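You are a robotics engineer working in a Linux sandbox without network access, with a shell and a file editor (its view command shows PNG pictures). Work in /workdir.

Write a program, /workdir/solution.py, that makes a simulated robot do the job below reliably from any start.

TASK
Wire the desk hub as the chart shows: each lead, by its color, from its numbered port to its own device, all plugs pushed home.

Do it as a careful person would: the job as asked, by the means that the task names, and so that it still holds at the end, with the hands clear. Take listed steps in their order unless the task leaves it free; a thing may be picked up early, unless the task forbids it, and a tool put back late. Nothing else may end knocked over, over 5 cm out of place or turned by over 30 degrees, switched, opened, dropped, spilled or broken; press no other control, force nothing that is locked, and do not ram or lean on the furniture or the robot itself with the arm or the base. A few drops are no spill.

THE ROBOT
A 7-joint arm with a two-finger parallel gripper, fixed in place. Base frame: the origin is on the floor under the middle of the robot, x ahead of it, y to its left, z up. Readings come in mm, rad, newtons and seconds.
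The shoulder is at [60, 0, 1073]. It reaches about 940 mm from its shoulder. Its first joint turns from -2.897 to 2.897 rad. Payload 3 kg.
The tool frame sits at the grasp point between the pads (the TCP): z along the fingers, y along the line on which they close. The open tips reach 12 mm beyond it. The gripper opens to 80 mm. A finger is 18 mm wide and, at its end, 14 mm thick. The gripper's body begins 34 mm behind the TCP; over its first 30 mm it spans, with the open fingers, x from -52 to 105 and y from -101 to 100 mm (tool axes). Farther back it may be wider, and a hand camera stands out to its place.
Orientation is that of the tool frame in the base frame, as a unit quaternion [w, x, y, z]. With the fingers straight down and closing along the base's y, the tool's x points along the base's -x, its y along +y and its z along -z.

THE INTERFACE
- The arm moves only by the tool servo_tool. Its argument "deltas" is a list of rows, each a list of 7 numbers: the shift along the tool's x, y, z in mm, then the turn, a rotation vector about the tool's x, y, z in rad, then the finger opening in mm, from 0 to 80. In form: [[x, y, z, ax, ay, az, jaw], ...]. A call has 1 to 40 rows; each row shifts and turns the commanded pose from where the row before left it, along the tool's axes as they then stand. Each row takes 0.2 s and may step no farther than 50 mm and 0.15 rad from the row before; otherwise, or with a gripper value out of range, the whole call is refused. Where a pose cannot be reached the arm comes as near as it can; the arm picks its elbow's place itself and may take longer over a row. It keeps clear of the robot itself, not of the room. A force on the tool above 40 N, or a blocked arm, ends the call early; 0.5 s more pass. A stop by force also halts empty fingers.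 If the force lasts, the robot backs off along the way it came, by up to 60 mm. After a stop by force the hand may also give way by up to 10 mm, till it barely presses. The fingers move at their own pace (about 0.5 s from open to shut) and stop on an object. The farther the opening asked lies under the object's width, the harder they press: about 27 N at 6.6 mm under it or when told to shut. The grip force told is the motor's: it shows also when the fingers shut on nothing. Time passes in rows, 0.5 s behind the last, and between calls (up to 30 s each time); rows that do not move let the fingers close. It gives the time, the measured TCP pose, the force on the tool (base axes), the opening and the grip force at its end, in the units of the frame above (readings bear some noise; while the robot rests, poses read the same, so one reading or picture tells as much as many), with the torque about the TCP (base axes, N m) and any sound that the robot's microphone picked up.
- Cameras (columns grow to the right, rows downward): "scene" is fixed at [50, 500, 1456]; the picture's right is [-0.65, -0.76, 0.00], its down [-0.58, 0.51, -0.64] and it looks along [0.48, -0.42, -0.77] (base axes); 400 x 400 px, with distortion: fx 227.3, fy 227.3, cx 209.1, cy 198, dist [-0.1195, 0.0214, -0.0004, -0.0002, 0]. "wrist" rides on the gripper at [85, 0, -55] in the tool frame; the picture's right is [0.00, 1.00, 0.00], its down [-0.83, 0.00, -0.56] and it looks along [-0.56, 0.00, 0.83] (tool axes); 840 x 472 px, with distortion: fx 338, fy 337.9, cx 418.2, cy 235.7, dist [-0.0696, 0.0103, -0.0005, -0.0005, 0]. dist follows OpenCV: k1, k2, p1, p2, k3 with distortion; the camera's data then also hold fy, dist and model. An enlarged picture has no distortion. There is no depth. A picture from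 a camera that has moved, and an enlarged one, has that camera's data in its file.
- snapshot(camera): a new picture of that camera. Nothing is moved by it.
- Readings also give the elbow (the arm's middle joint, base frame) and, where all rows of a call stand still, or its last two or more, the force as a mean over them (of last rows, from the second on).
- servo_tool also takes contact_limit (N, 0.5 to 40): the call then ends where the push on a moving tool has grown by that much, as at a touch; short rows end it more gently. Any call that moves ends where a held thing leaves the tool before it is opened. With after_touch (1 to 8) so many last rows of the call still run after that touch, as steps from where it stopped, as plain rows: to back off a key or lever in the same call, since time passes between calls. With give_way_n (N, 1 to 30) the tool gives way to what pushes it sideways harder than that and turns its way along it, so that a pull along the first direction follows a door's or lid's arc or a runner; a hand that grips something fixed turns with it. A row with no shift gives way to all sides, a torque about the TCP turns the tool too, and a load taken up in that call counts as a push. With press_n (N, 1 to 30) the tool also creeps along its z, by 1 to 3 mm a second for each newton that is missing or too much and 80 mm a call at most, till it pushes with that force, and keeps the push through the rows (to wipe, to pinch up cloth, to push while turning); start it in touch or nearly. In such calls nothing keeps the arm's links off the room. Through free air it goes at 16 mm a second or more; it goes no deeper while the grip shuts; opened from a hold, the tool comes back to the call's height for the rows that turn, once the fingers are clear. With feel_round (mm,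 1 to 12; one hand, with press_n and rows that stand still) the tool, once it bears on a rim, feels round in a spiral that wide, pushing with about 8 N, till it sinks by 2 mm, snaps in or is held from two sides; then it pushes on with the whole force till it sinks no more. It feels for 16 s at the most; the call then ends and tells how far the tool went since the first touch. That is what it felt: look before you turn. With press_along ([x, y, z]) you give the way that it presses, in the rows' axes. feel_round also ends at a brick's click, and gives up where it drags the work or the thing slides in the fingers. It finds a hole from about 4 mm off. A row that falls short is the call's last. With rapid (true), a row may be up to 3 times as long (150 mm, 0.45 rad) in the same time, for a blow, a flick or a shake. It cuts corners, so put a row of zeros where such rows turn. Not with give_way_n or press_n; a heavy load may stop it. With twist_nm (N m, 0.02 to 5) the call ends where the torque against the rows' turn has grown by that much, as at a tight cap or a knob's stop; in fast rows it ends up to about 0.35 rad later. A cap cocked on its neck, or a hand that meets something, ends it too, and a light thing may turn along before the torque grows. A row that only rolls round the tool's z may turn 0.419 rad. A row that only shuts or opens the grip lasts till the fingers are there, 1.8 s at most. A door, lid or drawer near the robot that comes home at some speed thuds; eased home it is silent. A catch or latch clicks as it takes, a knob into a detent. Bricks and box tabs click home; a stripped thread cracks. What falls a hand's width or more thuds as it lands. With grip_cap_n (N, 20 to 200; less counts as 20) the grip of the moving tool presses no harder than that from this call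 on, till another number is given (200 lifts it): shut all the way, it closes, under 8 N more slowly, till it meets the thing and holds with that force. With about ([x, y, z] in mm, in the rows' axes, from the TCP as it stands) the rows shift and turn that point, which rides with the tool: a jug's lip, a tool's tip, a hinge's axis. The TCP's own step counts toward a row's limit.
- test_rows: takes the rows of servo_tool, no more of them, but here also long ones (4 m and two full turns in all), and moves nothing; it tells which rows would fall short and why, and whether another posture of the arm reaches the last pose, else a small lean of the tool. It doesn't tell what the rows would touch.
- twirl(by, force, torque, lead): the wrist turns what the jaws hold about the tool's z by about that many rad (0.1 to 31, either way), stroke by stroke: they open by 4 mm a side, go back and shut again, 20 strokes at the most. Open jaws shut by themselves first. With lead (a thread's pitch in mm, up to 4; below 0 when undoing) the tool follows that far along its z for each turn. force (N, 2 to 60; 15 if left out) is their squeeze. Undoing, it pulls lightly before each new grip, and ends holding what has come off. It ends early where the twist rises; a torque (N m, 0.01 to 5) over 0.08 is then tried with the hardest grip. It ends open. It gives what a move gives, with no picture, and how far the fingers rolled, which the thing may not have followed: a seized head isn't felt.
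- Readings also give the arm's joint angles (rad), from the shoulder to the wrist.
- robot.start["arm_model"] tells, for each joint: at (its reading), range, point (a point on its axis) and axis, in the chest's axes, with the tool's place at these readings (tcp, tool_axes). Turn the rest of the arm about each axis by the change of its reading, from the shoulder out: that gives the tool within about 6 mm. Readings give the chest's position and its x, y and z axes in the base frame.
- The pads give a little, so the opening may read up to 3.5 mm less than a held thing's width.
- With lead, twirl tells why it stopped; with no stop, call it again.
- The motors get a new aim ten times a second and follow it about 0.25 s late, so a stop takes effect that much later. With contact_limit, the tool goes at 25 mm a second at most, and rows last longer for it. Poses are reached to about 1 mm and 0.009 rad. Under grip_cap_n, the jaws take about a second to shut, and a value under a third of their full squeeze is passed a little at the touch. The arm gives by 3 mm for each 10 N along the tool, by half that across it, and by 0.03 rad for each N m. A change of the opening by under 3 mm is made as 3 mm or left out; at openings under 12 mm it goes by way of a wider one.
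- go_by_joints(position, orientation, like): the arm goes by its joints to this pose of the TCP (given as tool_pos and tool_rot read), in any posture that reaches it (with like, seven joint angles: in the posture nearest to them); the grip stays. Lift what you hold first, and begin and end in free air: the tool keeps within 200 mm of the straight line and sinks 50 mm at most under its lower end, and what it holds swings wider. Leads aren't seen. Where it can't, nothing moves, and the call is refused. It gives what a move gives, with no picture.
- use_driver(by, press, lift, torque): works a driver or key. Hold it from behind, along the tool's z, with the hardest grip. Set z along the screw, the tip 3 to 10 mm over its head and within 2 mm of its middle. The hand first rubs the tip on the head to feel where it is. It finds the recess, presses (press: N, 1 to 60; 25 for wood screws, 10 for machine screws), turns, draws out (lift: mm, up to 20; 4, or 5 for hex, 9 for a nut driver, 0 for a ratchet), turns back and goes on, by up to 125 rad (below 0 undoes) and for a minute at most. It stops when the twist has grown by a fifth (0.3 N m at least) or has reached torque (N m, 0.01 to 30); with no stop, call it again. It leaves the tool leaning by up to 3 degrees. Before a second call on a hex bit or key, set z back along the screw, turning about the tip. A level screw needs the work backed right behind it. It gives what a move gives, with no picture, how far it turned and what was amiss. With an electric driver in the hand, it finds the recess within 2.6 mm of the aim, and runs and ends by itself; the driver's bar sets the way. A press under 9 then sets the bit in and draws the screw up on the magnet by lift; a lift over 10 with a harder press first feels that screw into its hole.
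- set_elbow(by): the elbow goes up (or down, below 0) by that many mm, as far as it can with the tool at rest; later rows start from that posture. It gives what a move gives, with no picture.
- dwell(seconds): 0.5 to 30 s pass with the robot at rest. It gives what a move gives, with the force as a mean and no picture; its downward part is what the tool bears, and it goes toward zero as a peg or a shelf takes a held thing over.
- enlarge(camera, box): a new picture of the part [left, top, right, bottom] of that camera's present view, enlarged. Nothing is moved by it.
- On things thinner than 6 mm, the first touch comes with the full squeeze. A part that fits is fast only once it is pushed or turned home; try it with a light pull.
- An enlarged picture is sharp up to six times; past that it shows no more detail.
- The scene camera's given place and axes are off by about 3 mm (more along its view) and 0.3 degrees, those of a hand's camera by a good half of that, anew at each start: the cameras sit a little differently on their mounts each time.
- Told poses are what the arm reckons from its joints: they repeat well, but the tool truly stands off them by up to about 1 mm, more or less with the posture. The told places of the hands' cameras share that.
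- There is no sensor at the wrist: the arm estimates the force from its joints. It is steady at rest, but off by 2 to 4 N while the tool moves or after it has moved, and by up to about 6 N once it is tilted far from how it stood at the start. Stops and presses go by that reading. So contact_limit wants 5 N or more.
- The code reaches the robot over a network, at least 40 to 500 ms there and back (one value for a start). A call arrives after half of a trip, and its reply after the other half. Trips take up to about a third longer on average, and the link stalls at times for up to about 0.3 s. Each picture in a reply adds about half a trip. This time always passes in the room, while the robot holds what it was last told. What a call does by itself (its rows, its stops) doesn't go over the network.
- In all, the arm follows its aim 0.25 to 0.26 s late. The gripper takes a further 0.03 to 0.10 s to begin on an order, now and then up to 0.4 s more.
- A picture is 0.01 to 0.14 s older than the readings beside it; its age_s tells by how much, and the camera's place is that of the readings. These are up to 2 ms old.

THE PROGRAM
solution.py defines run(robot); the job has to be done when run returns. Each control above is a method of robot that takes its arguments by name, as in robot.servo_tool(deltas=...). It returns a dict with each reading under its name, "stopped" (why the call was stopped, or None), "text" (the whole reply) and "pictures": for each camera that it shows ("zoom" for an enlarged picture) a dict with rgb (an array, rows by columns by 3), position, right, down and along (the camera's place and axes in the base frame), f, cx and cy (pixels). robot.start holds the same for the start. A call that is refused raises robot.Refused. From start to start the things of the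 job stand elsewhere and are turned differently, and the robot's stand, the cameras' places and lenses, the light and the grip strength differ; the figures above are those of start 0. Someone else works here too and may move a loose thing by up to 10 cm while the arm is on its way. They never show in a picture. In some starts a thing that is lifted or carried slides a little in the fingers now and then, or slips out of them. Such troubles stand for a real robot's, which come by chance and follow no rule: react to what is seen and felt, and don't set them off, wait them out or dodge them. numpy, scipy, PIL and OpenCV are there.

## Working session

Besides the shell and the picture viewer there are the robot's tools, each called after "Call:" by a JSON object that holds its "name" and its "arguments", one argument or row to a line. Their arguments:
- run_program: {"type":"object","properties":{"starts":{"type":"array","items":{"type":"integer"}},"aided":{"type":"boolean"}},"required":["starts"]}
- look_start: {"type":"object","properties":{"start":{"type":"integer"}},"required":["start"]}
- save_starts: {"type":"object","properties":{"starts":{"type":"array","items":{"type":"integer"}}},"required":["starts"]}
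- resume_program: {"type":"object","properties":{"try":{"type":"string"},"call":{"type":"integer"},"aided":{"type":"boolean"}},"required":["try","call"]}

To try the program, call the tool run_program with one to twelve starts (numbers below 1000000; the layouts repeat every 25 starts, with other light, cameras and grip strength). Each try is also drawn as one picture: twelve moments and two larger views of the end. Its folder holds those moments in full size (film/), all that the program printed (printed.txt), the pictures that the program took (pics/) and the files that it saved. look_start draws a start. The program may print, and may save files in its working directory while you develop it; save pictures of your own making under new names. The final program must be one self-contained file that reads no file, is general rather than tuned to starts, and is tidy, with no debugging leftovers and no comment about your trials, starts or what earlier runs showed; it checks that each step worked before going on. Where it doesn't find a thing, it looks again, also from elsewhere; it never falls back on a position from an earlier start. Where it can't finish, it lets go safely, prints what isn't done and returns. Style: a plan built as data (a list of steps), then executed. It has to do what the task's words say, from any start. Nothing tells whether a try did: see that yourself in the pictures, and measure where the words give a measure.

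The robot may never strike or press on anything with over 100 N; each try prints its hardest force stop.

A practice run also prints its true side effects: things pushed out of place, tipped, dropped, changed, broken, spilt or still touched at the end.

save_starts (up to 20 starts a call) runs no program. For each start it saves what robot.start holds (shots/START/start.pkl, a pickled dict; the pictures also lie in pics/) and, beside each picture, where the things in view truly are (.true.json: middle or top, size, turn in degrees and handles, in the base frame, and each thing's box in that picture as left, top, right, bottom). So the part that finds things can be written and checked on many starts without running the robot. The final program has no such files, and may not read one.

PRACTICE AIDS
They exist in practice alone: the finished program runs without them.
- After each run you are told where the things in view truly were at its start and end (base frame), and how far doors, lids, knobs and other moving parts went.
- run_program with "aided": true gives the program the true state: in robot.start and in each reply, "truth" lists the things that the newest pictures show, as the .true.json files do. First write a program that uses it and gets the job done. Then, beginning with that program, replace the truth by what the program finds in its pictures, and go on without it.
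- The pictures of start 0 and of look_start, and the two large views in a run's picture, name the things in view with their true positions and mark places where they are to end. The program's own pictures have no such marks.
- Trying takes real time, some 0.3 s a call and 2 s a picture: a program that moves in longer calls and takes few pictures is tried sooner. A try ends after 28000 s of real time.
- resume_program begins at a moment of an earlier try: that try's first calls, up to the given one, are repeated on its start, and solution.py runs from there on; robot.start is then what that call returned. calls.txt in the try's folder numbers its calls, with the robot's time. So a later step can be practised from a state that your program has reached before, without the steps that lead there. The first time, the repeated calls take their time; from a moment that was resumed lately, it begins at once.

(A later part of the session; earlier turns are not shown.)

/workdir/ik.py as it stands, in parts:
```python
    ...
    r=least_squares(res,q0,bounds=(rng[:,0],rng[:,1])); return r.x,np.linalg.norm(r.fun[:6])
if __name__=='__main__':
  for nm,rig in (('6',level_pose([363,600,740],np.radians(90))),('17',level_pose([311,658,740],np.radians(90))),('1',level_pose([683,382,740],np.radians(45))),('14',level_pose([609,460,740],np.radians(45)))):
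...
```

```bash
cd /workdir && cat src/d_leads.py; cat lg.sh; cat dev.py
```

```text
# ---------------------------------------------------------------- finding plugs


@dataclass(frozen=True)
class Plug:
    """Plug axes: x toward its tip, z up, the origin in the middle of its body's front."""
    color: str
    pose: Pose
    width: float
    misfit: float


class LeadView:
    """How much each pixel of a rig-frame view shows each lead's color, and where that can be told."""

    def __init__(self, view):
        self.view = view
        rows, cols = view.rgb.shape[:2]
        pixels = grid(np.arange(0.0, rows, 4), np.arange(0.0, cols, 4))[..., ::-1] + 1.5
        rays = view.rays(pixels)
        on_desk = (view.pose.p - rays * view.pose.p[2] / np.minimum(rays[..., 2:], -1e-3))[..., :2]
        desk = view.clear(pixels) & ((on_desk > WORK_LOW) & (on_desk < WORK_HIGH)).all(-1)
        self.known = cv2.resize(np.float32(desk), (cols, rows))

        def shrunk(image):
            return cv2.resize(image, desk.shape[::-1], interpolation=cv2.INTER_AREA)

        self.desk_color = np.median(shrunk(view.rgb)[desk], 0)
        rgb = cv2.GaussianBlur(view.rgb, (0, 0), 0.7) / self.desk_color
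        self.masks = color_masks(rgb)
        colored, gray = sum(self.masks.values()), np.float32(rgb.mean(-1))
        bare = desk & ~ndimage.binary_dilation(shrunk(colored) > 0.1, iterations=2)
        filled = shrunk(gray)[tuple(ndimage.distance_transform_edt(~bare, return_indices=True)[1])]
        kernel = 2 * round(5 * view.focal[0] / view.pose.p[2]) + 5
        level = cv2.resize(np.float32(cv2.medianBlur(np.uint8((100 * filled).clip(1, 255)), kernel)), (cols, rows))
        self.masks["white"] = ((100 * gray / level - 1.15) / 0.3).clip(0, 1) * (1 - colored)
        self.any_lead = colored + self.masks["white"]

    def evidence(self, color):
        """Per pixel: the color's mask, and the weight it has where no other lead or thing is in the way."""
        mask = self.masks[color]
        return np.dstack([mask, self.known * (1 - 2 * (self.any_lead - mask)).clip(0, 1), self.known])


def color_masks(rgb):
    hue, saturation = hue_and_saturation(rgb)
    nearest = np.argmin([np.abs(wrap(hue - HUES[name])) for name in HUES], 0)
    return {name: np.float32(nearest == i) * np.float32(2 * saturation / SATURATIONS[name] - 0.5).clip(0, 1)
            for i, name in enumerate(HUES)}


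def color_maps(looks, color, points):
    """How much all views, and the views on average, show the color at these points; half where it is hidden."""
    mask, weight, known = np.moveaxis([look.view.sample(points, look.evidence(color)) for look in looks], -1, 0)
    in_sight = known.sum(0) > 1.5
    hull = (1 - weight * (1 - mask)).min(0) * (0.5 + 0.5 * weight.max(0))
    return hull * in_sight, ((weight * mask).sum(0) + 0.05) / (weight.sum(0) + 0.1) * in_sight


def guess_plugs(looks, color, low, high):
    """Level poses between two corners on the desk where the color has a plug's shape, the best first."""
    axes = [np.arange(a - 50.0, b + 50.0) for a, b in zip(low, high)]
    top = color_maps(looks, color, grid(*axes, [10.0])[:, :, 0])[0]
    cord = cv2.dilate(color_maps(looks, color, grid(*axes, [6.5])[:, :, 0])[1], np.ones((3, 3)))
    cells = np.argwhere((cv2.blur(top, (9, 9)) > 0.55)[50:-50, 50:-50]) + 50
    cells = cells[cells.sum(1) % 2 == 0][:3000]
    if not len(cells):
        return []
    yaws = np.radians(np.arange(0, 360, 5))
    spins = np.array([turn_about(2, yaw)[:2, :2].T for yaw in yaws])

    def share(image, xs, ys):
        probes = grid(np.array(xs) + BODY_LENGTH / 2, ys).reshape(-1, 2)
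        return sample(image, (cells[:, None, None] + probes @ spins)[..., ::-1]).mean(-1)

    body, behind = np.linspace(-BODY_LENGTH + 2, -2, 6), -BODY_LENGTH - np.array([5, 9, 13, 17, 21])
    scores = (share(top, body, [-5, 0, 5]) - 0.7 * share(top, body, [-12, 12]) - 0.5 * share(top, [3, 5], [-6.5, 6.5])
              - 0.5 * share(top, behind[:2], [-7, 7]) + 0.5 * share(cord, behind, [0])
              - 0.3 * share(cord, [14, 18, 22], [0]) + 0.05 * np.cos(yaws))
    guesses, free = [], scores.max(1) > 0.8
    while free.any() and len(guesses) < 3:
        best = np.flatnonzero(free)[scores[free].max(1).argmax()]
        centre = level_pose([axes[0][cells[best, 0]], axes[1][cells[best, 1]], 5.5], yaws[scores[best].argmax()])
        guesses.append((scores[best].max(), centre @ level_pose([BODY_LENGTH / 2, 0, 0])))
        free &= np.abs((cells - cells[best]) @ centre.R[:2, :2] / [26, 11]).max(1) > 1
    return guesses


def bevelled_box(xs, half_width, half_height, bevel=0.9):
    corners = grid(xs, [-half_width, half_width], [-half_height, half_height]).reshape(-1, 3)
    inward = -np.sign(corners - corners.mean(0)) * bevel
    return np.vstack([corners + inward * (1 - axis) for axis in np.eye(3)])


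def coverage(view, points, pixels, softness=0.7):
    """How much the outline of a convex solid covers these pixels."""
    corners = view.project(points)
    corners = corners[cv2.convexHull(np.float32(corners), returnPoints=False)[:, 0]]
    normals = (np.roll(corners, -1, 0) - corners) @ [[0, -1], [1, 0]]
    normals /= np.linalg.norm(normals, axis=1, keepdims=True) + 1e-9
    outside = (pixels @ normals.T - (corners * normals).sum(1)).max(1)
    return 1 / (1 + np.exp(np.clip(outside / softness, -30, 30)))


def fit_plug(looks, color, guess):
    """The plug whose outline agrees best with the color in all views. Of white, only the top is sure to show."""
    patches, around = [], guess.apply(bevelled_box([-BODY_LENGTH - 6, 6], 13.5, 8))
    for look in looks:
        corners = look.view.project(around)
        if look.view.inside(corners).any() and corners.min() > -500:
            pixels = grid(*(np.arange(a, b, 1.5) for a, b in zip(corners.min(0), corners.max(0)))).reshape(-1, 2)
            mask, weight, _ = sample(look.evidence(color), pixels).T
            keep = (weight > 0.5) & (coverage(look.view, around, pixels) > 0.5)
            patches.append((look.view, pixels[keep], mask[keep]))
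    relief, tip = bevelled_box([-BODY_LENGTH - 14, -BODY_LENGTH + 2], 3.8, 3.8), bevelled_box([-2, 10], 6.2, 2.4)

    def residuals(values):
        pose, body = guess @ small_pose(values), bevelled_box([-BODY_LENGTH, 0], values[6] / 2, PLUG_HEIGHT / 2)
        sure, maybe = (body[body[:, 2] > 0], [body, relief, tip]) if color == "white" else (body, [body, relief])
        misses = []
        for view, pixels, mask in patches:
            most = np.max([coverage(view, pose.apply(part), pixels) for part in maybe], 0)
            misses.append(mask - np.clip(mask, coverage(view, pose.apply(sure), pixels), most))
        return np.concatenate([*misses, values[2:5] / [2.0, 0.1, 0.1], [(values[6] - 15) / 5]])

    fit = least_squares(residuals, [0, 0, 0, 0, 0, 0, 15], x_scale=[1, 1, 1, 0.1, 0.1, 0.05, 1], ftol=1e-3, max_nfev=15)
    return Plug(color, guess @ small_pose(fit.x), fit.x[6], np.mean(fit.fun ** 2))


def find_plugs(looks, color, low=WORK_LOW, high=WORK_HIGH):
    """The loose plugs of a color, the surest first."""
    plugs = [(score, fit_plug(looks, color, pose)) for score, pose in guess_plugs(looks, color, low, high)]
    plugs = [(score - 5 * plug.misfit, plug) for score, plug in plugs if 9 < plug.width < 20 and plug.pose.p[2] < 20]
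    return [plug for score, plug in sorted(plugs, key=lambda entry: -entry[0]) if score > 0.75]


def find_clutter(looks, plug):
    """Places on the desk around a plug, in cells of CLUTTER_CELL, on or over which something else lies."""
    span = np.arange(-135, 135, CLUTTER_CELL)
    points = grid(span + plug.pose.p[0] - 30, span + plug.pose.p[1], [2, 5, 8, 12, 17, 23, 29, 35])
    labels = []
    for look in looks:
        masks = [cv2.dilate(look.masks[name], np.ones((5, 5) if name == "white" else (3, 3))) for name in COLORS]
        label = np.where(look.known > 0.5, np.argmax([np.full_like(look.known, 0.5), *masks], 0) + 1, 0)
        labels.append(sample(np.uint8(label), look.view.project(points), cv2.INTER_NEAREST))
    labels = np.array(labels)
    solid = (labels != 1).all(0)
    x, y, _ = np.moveaxis(plug.pose.inverse().apply(points[:, :, 0]), -1, 0)
    own = {plug.color: (x < 8) & (np.abs(y) < np.where(x > -BODY_LENGTH - 12, plug.width / 2 + 4, 1 - x / 8))}
    own["white"] = own.get("white", False) | ((np.abs(x - 5) < 9) & (np.abs(y) < 9))
    taken = [(solid & ((labels == i + 2).sum(0) >= 2)).any(-1) & ~own.get(name, np.False_) for i, name in enumerate(COLORS)]
    return points[:, :, 0][np.any(taken, 0)]
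#!/bin/bash
# lg.sh RUN from to : log lines between call numbers
awk -v a=$2 -v b=$3 '{ if (match($0,/#[0-9]+/)) n=substr($0,RSTART+1,RLENGTH-1)+0; if ($1!="truth") m=n; if (m>=a && m<=b) print }' runs/$1/log.txt | cut -c1-${4:-200}
import pickle,sys,time
for f in('a_base','b_rig','b2_fit','c_chart','d_leads'): exec(compile(open(f'/workdir/src/{f}.py').read(),f,'exec'))
np.set_printoptions(precision=2,suppress=True,linewidth=200)
PAL=dict(red=(255,0,0),orange=(255,140,0),yellow=(255,255,0),green=(0,200,0),blue=(40,80,255),white=(255,255,255))
def paint(L):
    im=sum(L.masks[c][...,None]*np.array(PAL[c]) for c in COLORS)
    return np.where(L.known[...,None]>.5,im,im*.4+50)
def montage(ims,cols,k=1,rot=True,name='view/a.png'):
    ims=[cv2.resize(np.clip(i[::-1,::-1] if rot else i,0,255).astype(np.uint8),None,fx=k,fy=k,interpolation=cv2.INTER_AREA if k<1 else cv2.INTER_CUBIC) for i in ims]
    h=max(i.shape[0] for i in ims); w=max(i.shape[1] for i in ims)
    ims=[np.pad(i,((0,h-i.shape[0]+2),(0,w-i.shape[1]+2),(0,0)),constant_values=90) for i in ims]
    while len(ims)%cols: ims.append(np.zeros_like(ims[0]))
    cv2.imwrite('/workdir/'+name,np.vstack([np.hstack(ims[i:i+cols]) for i in range(0,len(ims),cols)])[:,:,::-1])
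```

```bash
cd /workdir && ls runs runs/010_start0 | head -60; ls runs/010_start0/film; grep -n "connect\|pop\|make_plan\|snap\|stopped\|force" runs/010_start17/log.txt | cut -c1-230 | head -120
```

```text
runs:
002_start1
004_start0
005_start0
006_start0
007_start0
008_start0
008_start1
008_start12
008_start13
008_start16
008_start17
008_start18
008_start22
008_start3
008_start6
008_start7
008_start8
009_start0
010_start0
010_start17

runs/010_start0:
calls.txt
film
film.png
log.pkl
log.txt
pics
printed.txt
solution.py
00_0s.png
01_35s.png
02_83s.png
03_121s.png
04_171s.png
05_269s.png
06_372s.png
07_572s.png
08_673s.png
09_787s.png
10_970s.png
11_1123s.png
16:  < #32 make_plan  -> [orange lead into port 6 orange lead into VIDEO white lead into LIGHT white lead into port 2 yellow lead into CARDS yellow lead into port 3 red lead into port 1 red lead into DRIVE green lead into MIC gree
17:> #32 connect [ orange lead into port 6]
35:      #52 t70 servo p[-20.5 -85.4  45.5] F[-15.8   3.3   2.7] w16.2 {'contact_limit': 26} snap  
43:  < #57 connect  -> True 
44:> #57 connect [ orange lead into VIDEO]
63:  < #75 connect  -> False 
64:> #75 connect [ orange lead into VIDEO]
83:  < #94 connect  -> False 
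84:> #94 connect [ orange lead into VIDEO]
91:      #105 t139 servo p[-110.6  -78.6   21.8] F[0.7 1.5 4. ] w22.9 {'contact_limit': 6}  stopped in row 6: the force on the tool changed by as much as was asked; the commanded pose now lies on the ro 
104:  < #113 connect  -> False 
105:> #113 connect [ white lead into LIGHT]
121:      #130 t173 servo p[-21.  164.8  47. ] F[-19.3   0.7   4.4] w13.2 {'contact_limit': 26} snap  
129:  < #135 connect  -> True 
130:> #135 connect [ white lead into port 2]
137:      #146 t193 servo p[-84.2 169.6  20.5] F[ 0.9 -0.   3.3] w15.0 {'contact_limit': 6}  stopped in row 7: the force on the tool changed by as much as was asked; the commanded pose now lies on the ro 
146:  < #152 connect  -> False 
147:> #152 connect [ white lead into port 2]
154:      #163 t214 servo p[-83.2 168.7  19.2] F[ 0.5 -0.2  4.5] w15.4 {'contact_limit': 6}  stopped in row 7: the force on the tool changed by as much as was asked; the commanded pose now lies on the ro 
163:  < #169 connect  -> False 
164:> #169 connect [ white lead into port 2]
171:      #180 t236 servo p[-78.9 170.2  19.1] F[-0.4  0.5  2.9] w15.3 {'contact_limit': 6}  stopped in row 7: the force on the tool changed by as much as was asked; the commanded pose now lies on the ro 
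180:  < #186 connect  -> False 
181:> #186 connect [ yellow lead into CARDS]
197:      #203 t268 servo p[-19.1 252.9  46.2] F[-15.7  -0.9   1.8] w13.2 {'contact_limit': 26} snap  
205:  < #208 connect  -> True 
206:> #208 connect [ yellow lead into port 3]
225:  < #226 connect  -> False 
226:> #226 connect [ yellow lead into port 3]
245:  < #244 connect  -> False 
246:> #244 connect [ yellow lead into port 3]
262:      #262 t348 servo p[-23.4  16.7  44.8] F[-9.3  3.9  1.6] w16.1 {'contact_limit': 26}  stopped in row 9: the force on the tool changed by as much as was asked; the commanded pose now lies on the ro 
264:      #264 t367 servo p[-14.7  17.3  49.9] F[-31.9   3.1  -3. ] w16.1 {'contact_limit': 30} snap  
273:  < #270 connect  -> True 
274:> #270 connect [ red lead into port 1]
294:  < #289 connect  -> False 
295:> #289 connect [ red lead into port 1]
302:      #301 t416 servo p[-183.8   97.7   14.8] F[-1.8  1.1  1.9] w25.8 {'contact_limit': 6}  stopped in row 8: the force on the tool changed by as much as was asked; the commanded pose now lies on the ro 
312:      #308 t427 servo p[-24.2  84.2  44.9] F[-1.3  1.1  0.9] w16.2 {'contact_limit': 26}  stopped in row 9: the force on the tool changed by as much as was asked; the commanded pose now lies on the ro 
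313:      #309 t434 servo p[-15.1  84.6  49.8] F[-2.1  2.3  1.8] w16.2 {'press_n': 24, 'feel_round': 4.5} snap stopped in row 5: it sank and bears again, or is held from two sides; the commanded pose is now the measured o 
320:  < #313 connect  -> True 
321:> #313 connect [ red lead into DRIVE]
328:      #324 t450 servo p[-99.2  58.4  24.6] F[-1.   1.1  3.7] w18.6 {'contact_limit': 6}  stopped in row 5: the force on the tool changed by as much as was asked; the commanded pose now lies on the ro 
335:  < #328 connect  -> False 
336:> #328 connect [ red lead into DRIVE]
343:      #339 t468 servo p[-105.2   59.5   22.5] F[-0.4 -0.3  1. ] w19.1 {'contact_limit': 6}  stopped in row 5: the force on the tool changed by as much as was asked; the commanded pose now lies on the ro 
350:  < #343 connect  -> False 
351:> #343 connect [ red lead into DRIVE]
358:      #354 t487 servo p[-91.9  61.4  23.6] F[-0.5 -0.3  2.2] w18.9 {'contact_limit': 6}  stopped in row 6: the force on the tool changed by as much as was asked; the commanded pose now lies on the ro 
365:  < #358 connect  -> False 
366:> #358 connect [ green lead into MIC]
383:      #377 t516 servo p[ -24.5 -165.6   45.8] F[-15.4   3.4   3.7] w13.2 {'contact_limit': 26} snap  
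391:  < #382 connect  -> True 
392:> #382 connect [ green lead into port 4]
411:  < #401 connect  -> False 
412:> #401 connect [ green lead into port 4]
431:  < #420 connect  -> False 
432:> #420 connect [ green lead into port 4]
452:  < #445 connect  -> False 
453:> #445 connect [ blue lead into port 5]
470:      #463 t629 servo p[-19.9 -51.5  45.8] F[-20.2   5.4   2.8] w16.2 {'contact_limit': 26} snap  
478:  < #468 connect  -> True 
479:> #468 connect [ blue lead into FAN]
495:      #485 t659 servo p[ -35.9 -336.6   45.2] F[0.9 1.7 1.7] w13.3 {'contact_limit': 26}  stopped in row 8: the force on the tool changed by as much as was asked; the commanded pose now lies on the ro 
496:      #486 t666 servo p[ -26.5 -336.4   47.1] F[-3.5  2.4  3.7] w13.2 {'press_n': 24, 'feel_round': 4.5} snap stopped in row 5: it sank and bears again, or is held from two sides; the commanded pose is now the measured o 
503:  < #490 connect  -> True 
504:> #490 connect [ orange lead into VIDEO]
514:      #509 t691 servo p[-66.3 -41.7  24.1] F[ 1.3 -0.1  3.8] w21.6 {'contact_limit': 6}  stopped in row 7: the force on the tool changed by as much as was asked; the commanded pose now lies on the ro 
521:  < #513 connect  -> False 
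522:> #513 connect [ orange lead into VIDEO]
530:      #525 t708 servo p[-58.9 -41.9  22.3] F[-0.9  1.   4.5] w14.8 {'contact_limit': 6}  stopped in row 6: the force on the tool changed by as much as was asked; the commanded pose now lies on the ro 
537:  < #529 connect  -> False 
538:> #529 connect [ orange lead into VIDEO]
545:      #540 t724 servo p[-67.1 -43.4  20.3] F[0.1 0.2 2. ] w18.3 {'contact_limit': 6}  stopped in row 7: the force on the tool changed by as much as was asked; the commanded pose now lies on the ro 
554:  < #546 connect  -> False 
555:> #546 connect [ white lead into port 2]
570:  < #562 connect  -> False 
571:> #562 connect [ white lead into port 2]
584:      #576 t767 servo p[-153.   256.5   33. ] F[2.  0.3 0.1] w2.5  pop  
591:  < #581 connect  -> False 
592:> #581 connect [ white lead into port 2]
608:      #598 t798 servo p[-20.7  51.1  45.2] F[-16.6  -0.6   5.2] w16.2 {'contact_limit': 26} snap  
616:  < #603 connect  -> True 
617:> #603 connect [ red lead into DRIVE]
625:      #620 t823 servo p[-81.1 114.2  24.4] F[-1.7  1.6  1.8] w19.1 {'contact_limit': 6}  stopped in row 5: the force on the tool changed by as much as was asked; the commanded pose now lies on the ro 
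632:  < #624 connect  -> False 
633:> #624 connect [ red lead into DRIVE]
640:      #635 t840 servo p[-75.6 109.6  17. ] F[-1.6  1.   4.3] w23.1 {'contact_limit': 6}  stopped in row 8: the force on the tool changed by as much as was asked; the commanded pose now lies on the ro 
648:      #640 t848 servo p[-136.8  152.3   17.2] F[-0.1  0.   4.4] w13.3 {'contact_limit': 6}  stopped in row 5: the force on the tool changed by as much as was asked; the commanded pose now lies on the ro 
654:  < #644 connect  -> False 
655:> #644 connect [ red lead into DRIVE]
663:      #655 t868 servo p[-136.5  154.4   18.3] F[-1.8 -0.3  3. ] w18.9 {'contact_limit': 6}  stopped in row 7: the force on the tool changed by as much as was asked; the commanded pose now lies on the ro 
671:      #660 t877 servo p[-135.6  215.8   20.8] F[1.1 1.1 0.7] w13.3 {'contact_limit': 6}  stopped in row 5: the force on the tool changed by as much as was asked; the commanded pose now lies on the ro q[ 0.8  0.8  0.8  2.4  0.7
677:  < #664 connect  -> False 
678:> #664 connect [ green lead into port 4]
697:  < #720 connect  -> False 
698:> #720 connect [ green lead into port 4]
716:  < #768 connect  -> False 
717:> #768 connect [ green lead into port 4]
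735:  < #816 connect  -> False 
736:> #816 connect [ orange lead into VIDEO]
743:      #828 t1061 servo p[-66.8 -45.4  18.8] F[1.1 1.1 3.8] w22.9 {'contact_limit': 6}  stopped in row 7: the force on the tool changed by as much as was asked; the commanded pose now lies on the ro 
752:  < #834 connect  -> False 
753:> #834 connect [ orange lead into VIDEO]
769:  < #851 connect  -> False 
770:> #851 connect [ orange lead into VIDEO]
777:      #862 t1102 servo p[-65.9 -49.2  20.4] F[0.5 0.5 4.2] w14.8 {'contact_limit': 6}  stopped in row 8: the force on the tool changed by as much as was asked; the commanded pose now lies on the ro 
786:  < #868 connect  -> False 
787:> #868 connect [ red lead into DRIVE]
807:  < #887 connect  -> False 
808:> #887 connect [ red lead into DRIVE]
826:      #905 t1161 servo p[-16.3 340.9  46.4] F[-15.1   1.    3.8] w13.2 {'contact_limit': 26} snap  
834:  < #910 connect  -> True 
835:> #910 connect [ green lead into port 4]
853:  < #958 connect  -> False 
854:> #958 connect [ green lead into port 4]
872:  < #1006 connect  -> False 
873:> #1006 connect [ green lead into port 4]
891:  < #1054 connect  -> False 
892:cpu 84.73339907 sounds ['snap', 'snap', 'snap', 'snap', 'snap', 'snap', 'snap', 'snap', 'pop', 'snap', 'snap']
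```

View /workdir/start0/pics/000_scene.png

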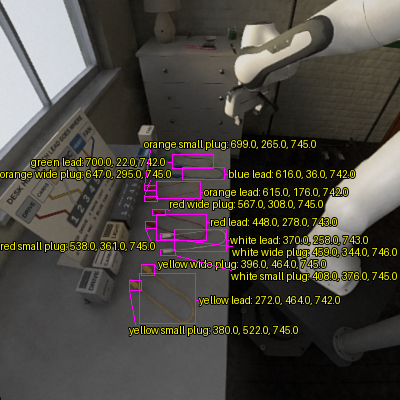

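```bash
cd /workdir && sed -n 1,16p runs/010_start17/log.txt | cut -c1-420; ./lg.sh 010_start17 57 186 170
```

```text
  < #0 spot_hub  -> [0.05 [436.6 242.9 740. ]@60] 
  < #3 spot_hub  -> [0.31 [307.5 658.5 740. ]@90] 
  < #16 search_rig  -> [[ 0. -2.  0.]@-0 0.40] 
  < #16 measure_rig  -> True 
  rig [309.8 655.9 740. ]@90 mount [-1.4 -0.6 -1.6]
  < #16 find_rig  -> True 
  < #19 read_wiring  -> {red:[port 1 DRIVE] orange:[port 6 VIDEO] yellow:[port 3 CARDS] green:[port 4 MIC] blue:[port 5 FAN] white:[port 2 LIGHT]} 
  > #19 survey []
  < #32 note_plugs [[v22 v24 v26 v28 v30 v32] red] -> {wide:Plug(red [-101.5   17.7    5.3]@15 w16.5 m0.004 roll-1 pitch-1) small:Plug(red [-126.6   73.6    5.5]@18 w13.5 m0.004 roll0 pitch-1)} 
  < #32 note_plugs [[v22 v24 v26 v28 v30 v32] orange] -> {wide:Plug(orange [-26.7 -24.3   6. ]@13 w17.0 m0.006 roll1 pitch1) small:Plug(orange [-13.7 -83.1   5.8]@12 w14.4 m0.006 roll1 pitch1)} 
  < #32 note_plugs [[v22 v24 v26 v28 v30 v32] yellow] -> {wide:Plug(yellow [-28.8 321.4   6.4]@14 w16.9 m0.006 roll-3 pitch0) small:Plug(yellow [-45.5 379.8   5.9]@16 w13.4 m0.005 roll1 pitch-1)} 
  < #32 note_plugs [[v22 v24 v26 v28 v30 v32] green] -> {wide:Plug(green [-130.6 -275.5    5.1]@-26 w16.1 m0.004 roll3 pitch-1) small:Plug(green [-157.1 -329.6    4.9]@-26 w13.2 m0.003 roll-0 pitch-1)} 
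  < #32 note_plugs [[v22 v24 v26 v28 v30 v32] blue] -> {small:Plug(blue [-168.1 -181.5    5.6]@-37 w13.1 m0.003 roll2 pitch0) wide:Plug(blue [-132.3 -133.8    5.5]@-38 w15.3 m0.025 roll-1 pitch1)} 
  < #32 note_plugs [[v22 v24 v26 v28 v30 v32] white] -> {wide:Plug(white [-54.5 187.4   6.3]@-18 w16.3 m0.003 roll-2 pitch0) small:Plug(white [-16.7 235.3   6.3]@-17 w13.7 m0.003 roll-1 pitch-1)} 
  < #32 survey  -> None 
  < #32 make_plan  -> [orange lead into port 6 orange lead into VIDEO white lead into LIGHT white lead into port 2 yellow lead into CARDS yellow lead into port 3 red lead into port 1 red lead into DRIVE green lead into MIC green lead into port 4 blue lead into port 5 blue lead into FAN] 
      #57 t76 servo p[-69.9 -85.  150.6] F[-0.7 -0.3  0.9] w80.0    
  < #57 connect  -> True 
> #57 connect [ orange lead into VIDEO]
  < #63 note_plugs [[v59 v61 v63] orange] -> {small:Plug(orange [-14.4 -83.5  13.1]@11 w16.6 m0.095 roll-2 pitch8)} 
  < #63 locate  -> [Plug(orange [-14.4 -83.5  13.1]@11 w16.6 m0.095 roll-2 pitch8) arr(883, 3)] 
    truth #63 in plug axes [-17.9  -0.   -5.9] dyaw 0.6 tilt 90
  < #63 choose_grip  -> Grip(Hold(b24.0 a9.8 t20.0 y-12) o30 drag) 
      #65 t85 servo p[-38.3 -88.1  80.3] F[0.4 1.4 2.5] w29.8    
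      #67 t87 servo p[-38.2 -88.2  28.8] F[0.4 0.1 1.7] w29.8    
      #68 t89 servo p[-37.9 -87.4  14.7] F[-0.9  1.4  2.1] w29.8 {'contact_limit': 6}   
      #69 t90 servo p[-38.  -87.6  14.8] F[-0.8  1.   1.8] w13.3    
  < #69 take  -> Hold(b23.9 a9.3 t20.0 y-12) 
  < #69 is_covered  -> False 
  > #69 lay_down [ orange lead into VIDEO Hold(b23.9 a9.3 t20.0 y-12) [ -74.4 -133.5    5.5]@3]
      #70 t93 servo p[ -98.2 -134.3   28.8] F[1.5 0.5 1.5] w13.3    
      #71 t94 servo p[ -97.8 -134.5   15.7] F[0.1 0.2 3.9] w13.3 {'contact_limit': 6}   
      #72 t96 servo p[ -97.9 -134.3   15.2] F[ 0.6 -0.   1.2] w21.4    
      #73 t97 servo p[-105.8 -134.8   45.1] F[-0.2  0.6  0.7] w21.3    
      #74 t99 servo p[-126.5 -134.7  150. ] F[ 1.3 -0.5  1.2] w21.3    
      #75 t100 servo p[-126.3 -134.9  150. ] F[ 1.7 -0.6  1.4] w79.5    
  < #75 lay_down  -> None 
  < #75 connect  -> False 
> #75 connect [ orange lead into VIDEO]
  < #81 note_plugs [[v77 v79 v81] orange] -> {small:Plug(orange [ -60.8 -116.5    4.5]@56 w14.4 m0.030 roll-2 pitch-2)} 
  < #81 locate  -> [Plug(orange [ -60.8 -116.5    4.5]@56 w14.4 m0.030 roll-2 pitch-2) arr(2281, 3)] 
    truth #81 in plug axes [-17.8   0.3  -0.2] dyaw 0.9 tilt 90
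  < #81 choose_grip  -> Grip(Hold(b52.0 a9.8 t20.0 y0) o15 drag) 
      #84 t110 servo p[ -89.8 -160.7   80.6] F[-0.5  0.9  2. ] w15.3    
      #86 t112 servo p[ -89.7 -160.4   29.5] F[-0.3  0.1  1.9] w15.3    
      #87 t114 servo p[ -89.7 -160.5   15.6] F[-0.5 -0.3  2.9] w15.3 {'contact_limit': 6}   
      #88 t116 servo p[ -89.5 -160.3   15.1] F[-1.1 -0.1  2.3] w2.2    
  < #88 take  -> Hold(b52.3 a9.6 t20.0 y0) 
  < #88 is_covered  -> False 
  > #88 lay_down [ orange lead into VIDEO Hold(b52.3 a9.6 t20.0 y0) [-100.8  -66.5    5.5]@17]
      #89 t119 servo p[-150.6  -82.    29. ] F[ 1.5 -1.2 -0.5] w2.2    
      #90 t120 servo p[-150.9  -82.1   15.8] F[-1.1  0.9  3.3] w2.2 {'contact_limit': 6}   
      #91 t121 servo p[-150.9  -82.1   15.8] F[-1.1  0.9  2.9] w14.2    
      #92 t123 servo p[-158.8  -81.8   45.4] F[ 2.5  0.5 -0.5] w14.2    
      #93 t124 servo p[-179.1  -81.6  150.2] F[1.  3.6 0. ] w14.2    
      #94 t126 servo p[-179.1  -81.4  150.2] F[1.7 3.3 0.1] w80.0    
  < #94 lay_down  -> None 
  < #94 connect  -> False 
> #94 connect [ orange lead into VIDEO]
  < #100 note_plugs [[v96 v98 v100] orange] -> {small:Plug(orange [-91.9 -72.2   5.5]@19 w15.2 m0.056 roll1 pitch-1)} 
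  < #100 locate  -> [Plug(orange [-91.9 -72.2   5.5]@19 w15.2 m0.056 roll1 pitch-1) arr(2632, 3)] 
    truth #100 in plug axes [-17.   -0.4  -0.7] dyaw 2.3 tilt 90
  < #100 choose_grip  -> Grip(Hold(b20.0 a9.8 t20.0 y0) o23 final) 
      #102 t135 servo p[-110.7  -78.1   81. ] F[-0.1  2.5  2.2] w22.8    
      #104 t137 servo p[-111.   -78.2   29. ] F[-0.9 -0.5  1.4] w22.8    
      #105 t139 servo p[-110.6  -78.6   21.8] F[0.7 1.5 4. ] w22.9 {'contact_limit': 6}  stopped in row 6: the force on the tool changed by as much as was asked; the comm
      #106 t139 servo p[-111.5  -78.5   23.3] F[-0.8  1.4  1.5] w22.8    
      #107 t140 servo p[-111.2  -78.6   23.7] F[0.8 1.  2.8] w12.9    
  < #107 take  -> Hold(b20.2 a18.2 t20.0 y0) 
  < #107 is_covered  -> False 
  > #107 lay_down [ orange lead into VIDEO Hold(b20.2 a18.2 t20.0 y0) [-71.9 -42.2   5.5]@6]
      #108 t143 servo p[-93.4 -44.4  38.4] F[-1.2  0.5 -0.5] w12.9    
      #109 t144 servo p[-92.  -44.   24.4] F[0.1 0.8 1.5] w12.9 {'contact_limit': 6}   
      #110 t146 servo p[-92.  -44.   24.6] F[-0.1  1.1  1.7] w20.8    
      #111 t147 servo p[-100.3  -43.9   54.5] F[-2.2  0.7  0. ] w20.8    
      #112 t149 servo p[-120.7  -43.5  149.8] F[ 1.   2.4 -1.1] w20.8    
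      #113 t150 servo p[-120.3  -43.6  150. ] F[ 0.5  2.3 -1.1] w80.0    
  < #113 lay_down  -> None 
  < #113 connect  -> False 
> #113 connect [ white lead into LIGHT]
  < #119 note_plugs [[v115 v117 v119] white] -> {wide:Plug(white [-54.5 187.    5.7]@-18 w16.1 m0.002 roll1 pitch-1) small:Plug(white [-16.7 235.    5.9]@-17 w13.5 m0.002
  < #119 locate  -> [Plug(white [-16.7 235.    5.9]@-17 w13.5 m0.002 roll0 pitch-1) arr(1379, 3)] 
    truth #119 in plug axes [-14.5  -0.5  -1.3] dyaw -0.6 tilt 90
  < #119 choose_grip  -> Grip(Hold(b20.0 a10.3 t29.0 y0) o28 final) 
      #121 t159 servo p[-35.8 240.7  80.6] F[-1.6  2.   3.1] w28.1    
      #123 t161 servo p[-36.1 240.6  29.8] F[-0.7  1.7  3.3] w28.1    
      #124 t163 servo p[-36.1 241.2  16.3] F[-0.5  1.5  2.5] w28.1 {'contact_limit': 6}   
      #125 t164 servo p[-36.  241.3  16.3] F[-0.2  1.8  2. ] w13.2    
  < #125 take  -> Hold(b20.3 a10.8 t29.0 y0) 
  < #125 is_covered  -> False 
  > #125 plug_in [ white lead into LIGHT Hold(b20.3 a10.8 t29.0 y0)]
  < #125 seat_pose  -> [  0. 165.  36.]@-0 
      #126 t167 servo p[-90.8 165.2  65.1] F[-0.1  0.3  1.8] w13.2    
      #127 t169 servo p[-52.6 164.3  40.4] F[-3.1  0.7  1. ] w13.2    
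      #129 t170 servo p[-33.  165.4  46.8] F[-1.9  0.1  0.1] w13.2    
      #130 t173 servo p[-21.  164.8  47. ] F[-19.3   0.7   4.4] w13.2 {'contact_limit': 26} snap  
      #131 t174 servo p[-21.  164.8  46.9] F[-11.5   0.9   2.4] w13.2    
  < #131 push_home  -> True 
  < #131 plug_in  -> True 
      #132 t176 servo p[-21.1 164.8  46.9] F[-3.   0.3  0.4] w19.2    
      #133 t177 servo p[-25.8 166.   76.4] F[-1.3 -0.9  0.9] w19.2    
      #134 t178 servo p[-71.  165.9 148.7] F[ 0.1  1.5 -0.4] w19.2    
      #135 t179 servo p[-70.7 165.4 149. ] F[-1.2  1.7  0.8] w80.0    
  < #135 connect  -> True 
> #135 connect [ white lead into port 2]
  < #141 note_plugs [[v137 v139 v141] white] -> {wide:Plug(white [-50.  196.8   5.4]@38 w16.6 m0.009 roll1 pitch-1)} 
  < #141 locate  -> [Plug(white [-50.  196.8   5.4]@38 w16.6 m0.009 roll1 pitch-1) arr(1635, 3)] 
    truth #141 in plug axes [-16.2  -0.1  -0.8] dyaw 0.4 tilt 90
  < #141 choose_grip  -> Grip(Hold(b44.0 a8.5 t8.0 y0) o15 drag) 
      #143 t189 servo p[-84.  169.7  78.6] F[0.  0.  3.1] w14.8    
      #145 t191 servo p[-85.  170.1  28. ] F[-0.2 -0.3  1.8] w14.8    
      #146 t193 servo p[-84.2 169.6  20.5] F[ 0.9 -0.   3.3] w15.0 {'contact_limit': 6}  stopped in row 7: the force on the tool changed by as much as was asked; the comm
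      #147 t194 servo p[-85.1 170.2  21.1] F[ 0.4 -1.   2.6] w15.0    
      #148 t195 servo p[-85.6 170.2  20.3] F[-1.1 -1.4  1.6] w0.0    
  < #148 take  -> Hold(b44.4 a14.8 t8.0 y0) 
  < #148 is_covered  -> False 
      #149 t196 servo p[-85.8 170.3  20.3] F[-2.6 -0.8  0.3] w14.8    
      #150 t197 servo p[-93.3 170.3  49.8] F[-0.9 -2.4 -0.5] w15.0    
      #151 t199 servo p[-112.7  170.4  149.4] F[ 0.7  0.2 -0.8] w15.0    
      #152 t200 servo p[-112.6  170.5  149.4] F[ 0.7  0.3 -0.7] w80.0    
  < #152 connect  -> False 
> #152 connect [ white lead into port 2]
  < #158 note_plugs [[v154 v156 v158] white] -> {wide:Plug(white [-45.1 203.    5.5]@41 w16.6 m0.009 roll-0 pitch-2)} 
  < #158 locate  -> [Plug(white [-45.1 203.    5.5]@41 w16.6 m0.009 roll-0 pitch-2) arr(1574, 3)] 
    truth #158 in plug axes [-15.4  -0.1  -1. ] dyaw 1.3 tilt 90
  < #158 choose_grip  -> Grip(Hold(b52.0 a8.5 t8.0 y0) o15 drag) 
      #160 t210 servo p[-83.6 169.1  79.5] F[0.2 0.9 0.3] w15.1    
      #162 t212 servo p[-84.  168.9  27.8] F[-0.8 -2.4  2.3] w15.0    
      #163 t214 servo p[-83.2 168.7  19.2] F[ 0.5 -0.2  4.5] w15.4 {'contact_limit': 6}  stopped in row 7: the force on the tool changed by as much as was asked; the comm
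      #164 t215 servo p[-85.5 169.4  19.9] F[ 2.8 -0.   2.6] w15.3    
      #165 t216 servo p[-85.4 169.5  19.1] F[ 2.3 -0.7  2.1] w0.0    
  < #165 take  -> Hold(b52.4 a13.6 t8.0 y0) 
  < #165 is_covered  -> False 
      #166 t217 servo p[-86.  169.6  19. ] F[-0.1 -1.4  0.4] w15.0    
      #167 t218 servo p[-94.2 169.1  48.6] F[-0.8  2.8 -1.6] w15.0    
      #168 t220 servo p[-112.4  170.   150.6] F[-1.   0.7  0.2] w15.0    
      #169 t221 servo p[-112.1  169.9  150.7] F[-1.1  0.5 -0.1] w80.0    
  < #169 connect  -> False 
> #169 connect [ white lead into port 2]
  < #175 note_plugs [[v171 v173 v175] white] -> {wide:Plug(white [-40.8 204.7   5.5]@40 w16.5 m0.005 roll-1 pitch-2)} 
  < #175 locate  -> [Plug(white [-40.8 204.7   5.5]@40 w16.5 m0.005 roll-1 pitch-2) arr(1516, 3)] 
    truth #175 in plug axes [-15.4   0.2  -1. ] dyaw 0.5 tilt 90
  < #175 choose_grip  -> Grip(Hold(b52.0 a9.8 t20.0 y0) o15 drag) 
      #177 t232 servo p[-79.4 170.7  80.2] F[1.4 1.9 2. ] w15.4    
      #179 t233 servo p[-79.6 171.2  28.9] F[0.4 0.9 0.7] w15.3    
      #180 t236 servo p[-78.9 170.2  19.1] F[-0.4  0.5  2.9] w15.3 {'contact_limit': 6}  stopped in row 7: the force on the tool changed by as much as was asked; the comm
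      #181 t237 servo p[-81.5 171.6  19.6] F[ 0.3 -0.5  1.9] w15.4    
      #182 t238 servo p[-81.6 171.5  19.8] F[-0.2  1.2  0.5] w0.0    
  < #182 take  -> Hold(b52.6 a14.3 t20.0 y0) 
  < #182 is_covered  -> False 
      #183 t239 servo p[-81.7 171.5  19.9] F[-0.7  1.6  0.2] w14.8    
      #184 t240 servo p[-89.8 171.1  49.1] F[ 0.5 -1.  -0.5] w15.0    
      #185 t242 servo p[-109.8  171.3  150.3] F[-0.7  2.6 -2.9] w15.0    
      #186 t243 servo p[-109.4  171.1  150.3] F[-0.8  2.3 -2.6] w80.0    
  < #186 connect  -> False 
> #186 connect [ yellow lead into CARDS]
```

View /workdir/runs/010_start17/film.png

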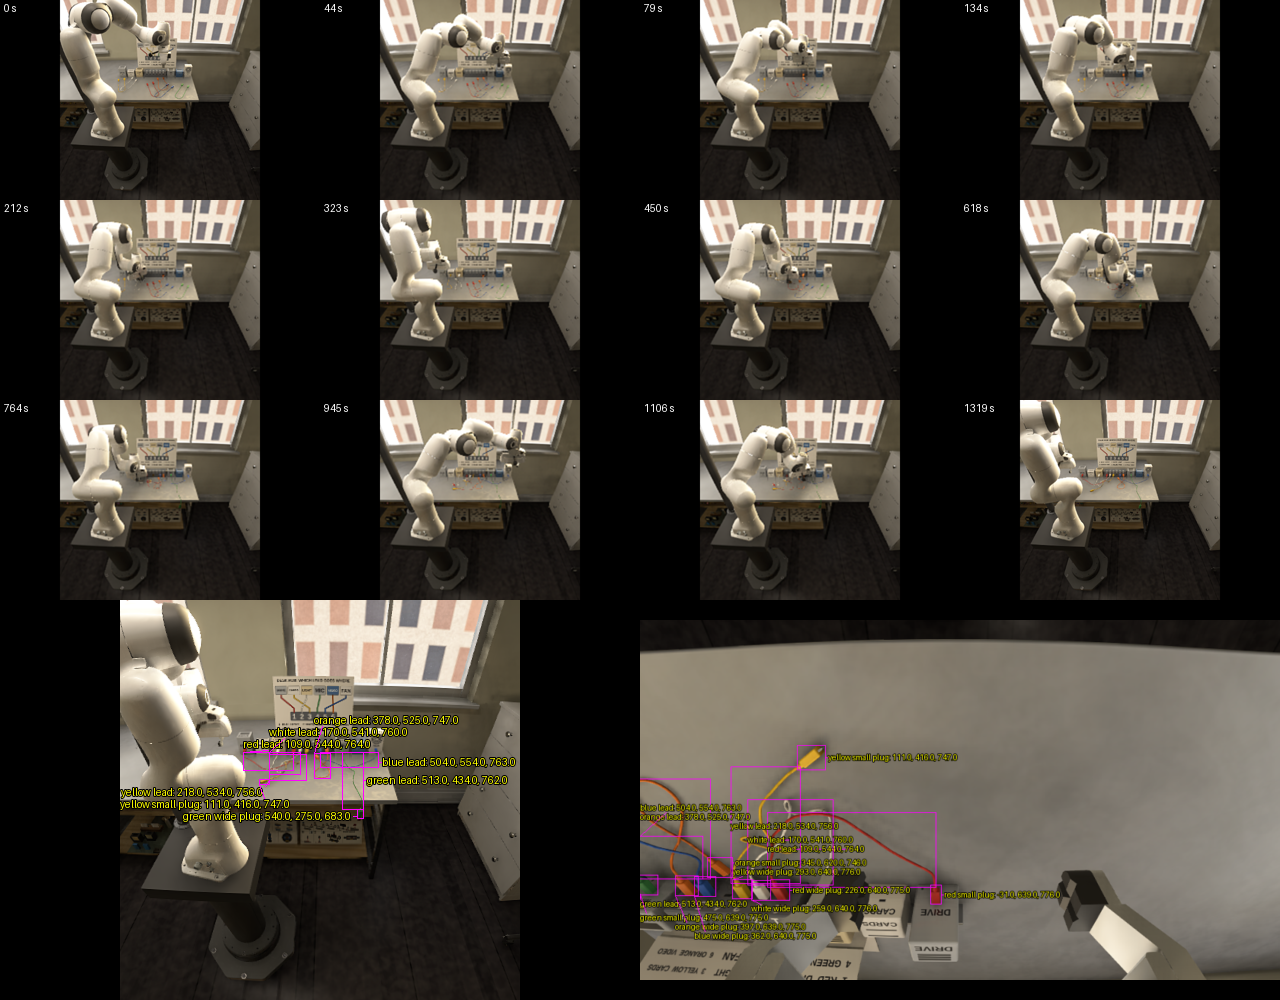

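```bash
cd /workdir && cat > pv.py <<'E'
import sys,cv2,numpy as np,glob
# pv.py RUN cols scale n n n ... -> view/a.png (rotated so that faces are at top)
run,cols,k=sys.argv[1],int(sys.argv[2]),float(sys.argv[3]); ims=[]
for n in sys.argv[4:]:
    r=run
    if ':' in n: r,n=n.split(':')
    f=sorted(glob.glob(f'runs/{r}/pics/{int(n):03d}_*.png'))
    f=[x for x in f if 'scene' not in x]
    if not f: print('no',n); continue
    im=cv2.imread(f[0])[::-1,::-1]
    if 'wrist' in f[0]: im=im[110:]
    else: im=cv2.resize(im,None,fx=840/im.shape[1],fy=840/im.shape[1],interpolation=cv2.INTER_AREA)
    im=cv2.resize(im,None,fx=k,fy=k,interpolation=cv2.INTER_AREA if k<1 else cv2.INTER_CUBIC)
    g=130/max(np.median(im),20); im=np.clip(im*min(g,2.5),0,255).astype(np.uint8)
    cv2.putText(im,n,(4,16),0,.55,(0,255,255),2); ims.append(im)
h=max(i.shape[0] for i in ims); w=max(i.shape[1] for i in ims)
ims=[np.pad(i,((0,h-i.shape[0]+2),(0,w-i.shape[1]+2),(0,0)),constant_values=90) for i in ims]
while len(ims)%cols: ims.append(np.zeros_like(ims[0]))
cv2.imwrite('view/a.png',np.vstack([np.hstack(ims[i:i+cols]) for i in range(0,len(ims),cols)]))
E
python3 pv.py 010_start17 2 0.9 61 79 98 139 156 214
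```

```text
no 61
no 79
no 98
no 156
no 214
```

View /workdir/view/a.png

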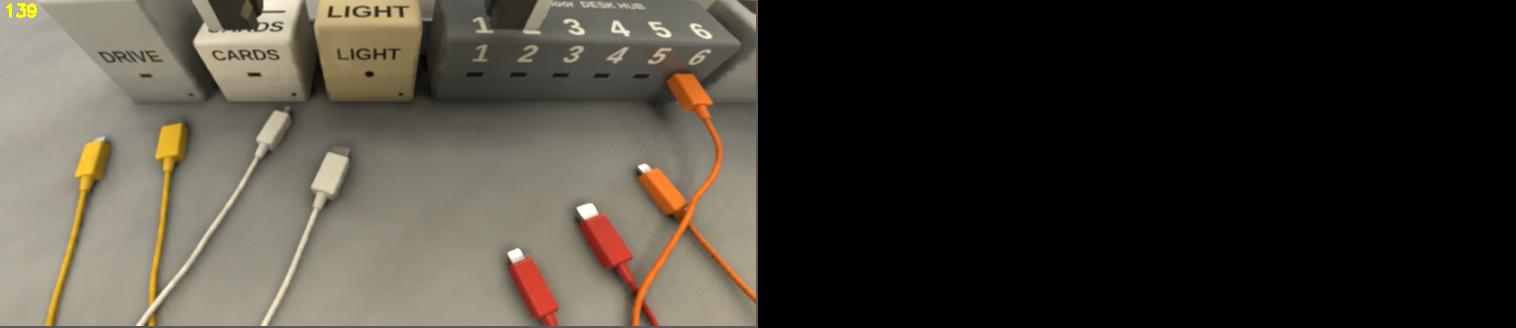

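```bash
cd /workdir && ls runs/010_start17/pics | grep png | sed -n 1,60p | tr '\n' ' '; sed -n 1,12p runs/010_start17/calls.txt; sed -n 55,70p runs/010_start17/calls.txt; python3 -c "
import pickle
d=pickle.load(open('runs/010_start17/log.pkl','rb'));print([(e['n'],e['kind'][0]) for e in d][:40])"; ls runs/010_start17/pics | wc -l; du -sh runs/010_start17; df -h . | tail -1
```

```text
000_scene.png 000_wrist.png 003_wrist.png 006_wrist.png 009_wrist.png 012_wrist.png 014_wrist.png 017_wrist.png 019_wrist.png 023_wrist.png 027_wrist.png 029_wrist.png 032_wrist.png 034_wrist.png 036_wrist.png 039_wrist.png 043_wrist.png 045_wrist.png 048_wrist.png 051_wrist.png 059_zoom.png 072_wrist.png 075_wrist.png 077_wrist.png 081_wrist.png 094_wrist.png 096_wrist.png 099_wrist.png 1000_wrist.png 1002_wrist.png 1004_wrist.png 1006_wrist.png 1008_wrist.png 1010_wrist.png 1012_wrist.png 1014_wrist.png 1016_wrist.png 1018_wrist.png 1020_wrist.png 1022_wrist.png 1024_wrist.png 1026_wrist.png 1029_wrist.png 1031_wrist.png 1033_wrist.png 1035_wrist.png 1037_wrist.png 1039_wrist.png 103_wrist.png 1041_wrist.png 1043_wrist.png 1045_wrist.png 1047_wrist.png 1049_wrist.png 1051_wrist.png 1053_wrist.png 1055_wrist.png 1057_wrist.png 1059_wrist.png 1061_wrist.png 1 1.7 s go_by_joints
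2 3.1 s go_by_joints
3 3.2 s snapshot
4 5.2 s go_by_joints
5 5.4 s snapshot
6 7.2 s go_by_joints
7 9.3 s go_by_joints
8 9.4 s snapshot
9 11.1 s go_by_joints
10 11.2 s snapshot
11 14.3 s go_by_joints
12 14.5 s snapshot
55 73.3 s servo_tool
56 74.7 s servo_tool
57 76.0 s servo_tool
58 77.5 s go_by_joints
59 77.6 s snapshot
60 79.0 s go_by_joints
61 79.1 s snapshot
62 81.6 s go_by_joints
63 81.7 s snapshot
64 83.8 s go_by_joints
65 85.1 s servo_tool
66 85.2 s snapshot
67 86.8 s servo_tool
68 88.9 s servo_tool
69 90.0 s servo_tool
70 92.6 s servo_tool
[(3, 's'), (5, 's'), (8, 's'), (10, 's'), (12, 's'), (14, 's'), (16, 's'), (19, 's'), (22, 's'), (24, 's'), (26, 's'), (28, 's'), (30, 's'), (32, 's'), (35, 's'), (37, 's'), (39, 's'), (39, 'l'), (42, 's'), (48, 'e'), (59, 's'), (61, 's'), (63, 's'), (63, 'l'), (66, 's'), (77, 's'), (79, 's'), (81, 's'), (81, 'l'), (85, 's'), (96, 's'), (98, 's'), (100, 's'), (100, 'l'), (103, 's'), (115, 's'), (117, 's'), (119, 's'), (119, 'l'), (122, 's')]
660
140M	runs/010_start17
/dev/vda        252G  2.2G   80G   3% /
```

```bash
cd /workdir && python3 - <<'E'
import pickle,glob,os
d=pickle.load(open('runs/010_start17/log.pkl','rb'))
e=[x for x in d if x['kind']!='locate']
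f=sorted([x for x in glob.glob('runs/010_start17/pics/*.png') if not os.path.basename(x).startswith('000')],key=lambda s:int(os.path.basename(s).split('_')[0]))
print(len(e),len(f)); print([(a['n'],os.path.basename(b)[:6]) for a,b in zip(e,f)][10:40])
E
cat > pv.py <<'E'
import sys,cv2,numpy as np,glob,os,pickle
# pv.py RUN cols scale n n n ... -> view/a.png (rotated so that faces are at top)
def pics(r):
    e=[x for x in pickle.load(open(f'runs/{r}/log.pkl','rb')) if x['kind'] in('snapshot','enlarge')]
    f=sorted([x for x in glob.glob(f'runs/{r}/pics/*.png') if not os.path.basename(x).startswith('000')],key=lambda s:int(os.path.basename(s).split('_')[0]))
    return {a['n']:(b,a) for a,b in zip(e,f)}
if __name__=='__main__':
  run,cols,k=sys.argv[1],int(sys.argv[2]),float(sys.argv[3]); ims=[]; cache={}
  for n in sys.argv[4:]:
    r=run
    if ':' in n: r,n=n.split(':'); r=run.split('_')[0]+'_start'+r
    if r not in cache: cache[r]=pics(r)
    n=min(cache[r],key=lambda m:abs(m-int(n))); f=cache[r][n][0]
    im=cv2.imread(f)[::-1,::-1]
    if 'wrist' in f: im=im[110:]
    else: im=cv2.resize(im,None,fx=570/im.shape[1],fy=570/im.shape[1],interpolation=cv2.INTER_AREA)
    im=cv2.resize(im,None,fx=k,fy=k,interpolation=cv2.INTER_AREA if k<1 else cv2.INTER_CUBIC)
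    g=130/max(np.median(im),20); im=np.clip(im*min(g,2.5),0,255).astype(np.uint8)
    cv2.putText(im,f'{r.split("start")[1]}:{n}',(4,16),0,.55,(0,255,255),2); ims.append(im)
  h=max(i.shape[0] for i in ims); w=max(i.shape[1] for i in ims)
  ims=[np.pad(i,((0,h-i.shape[0]+2),(0,w-i.shape[1]+2),(0,0)),constant_values=90) for i in ims]
  while len(ims)%cols: ims.append(np.zeros_like(ims[0]))
  cv2.imwrite('view/a.png',np.vstack([np.hstack(ims[i:i+cols]) for i in range(0,len(ims),cols)]))
E
python3 pv.py 010_start17 2 0.9 61 79 98 139 156 212
```

```text
328 328
[(26, '032_wr'), (28, '034_wr'), (30, '036_wr'), (32, '039_wr'), (35, '043_wr'), (37, '045_wr'), (39, '048_wr'), (42, '051_wr'), (48, '059_zo'), (59, '072_wr'), (61, '075_wr'), (63, '077_wr'), (66, '081_wr'), (77, '094_wr'), (79, '096_wr'), (81, '099_wr'), (85, '103_wr'), (96, '117_wr'), (98, '119_wr'), (100, '121_wr'), (103, '125_wr'), (115, '139_wr'), (117, '141_wr'), (119, '143_wr'), (122, '146_wr'), (128, '153_zo'), (137, '164_wr'), (139, '166_wr'), (141, '168_wr'), (144, '171_wr')]
```

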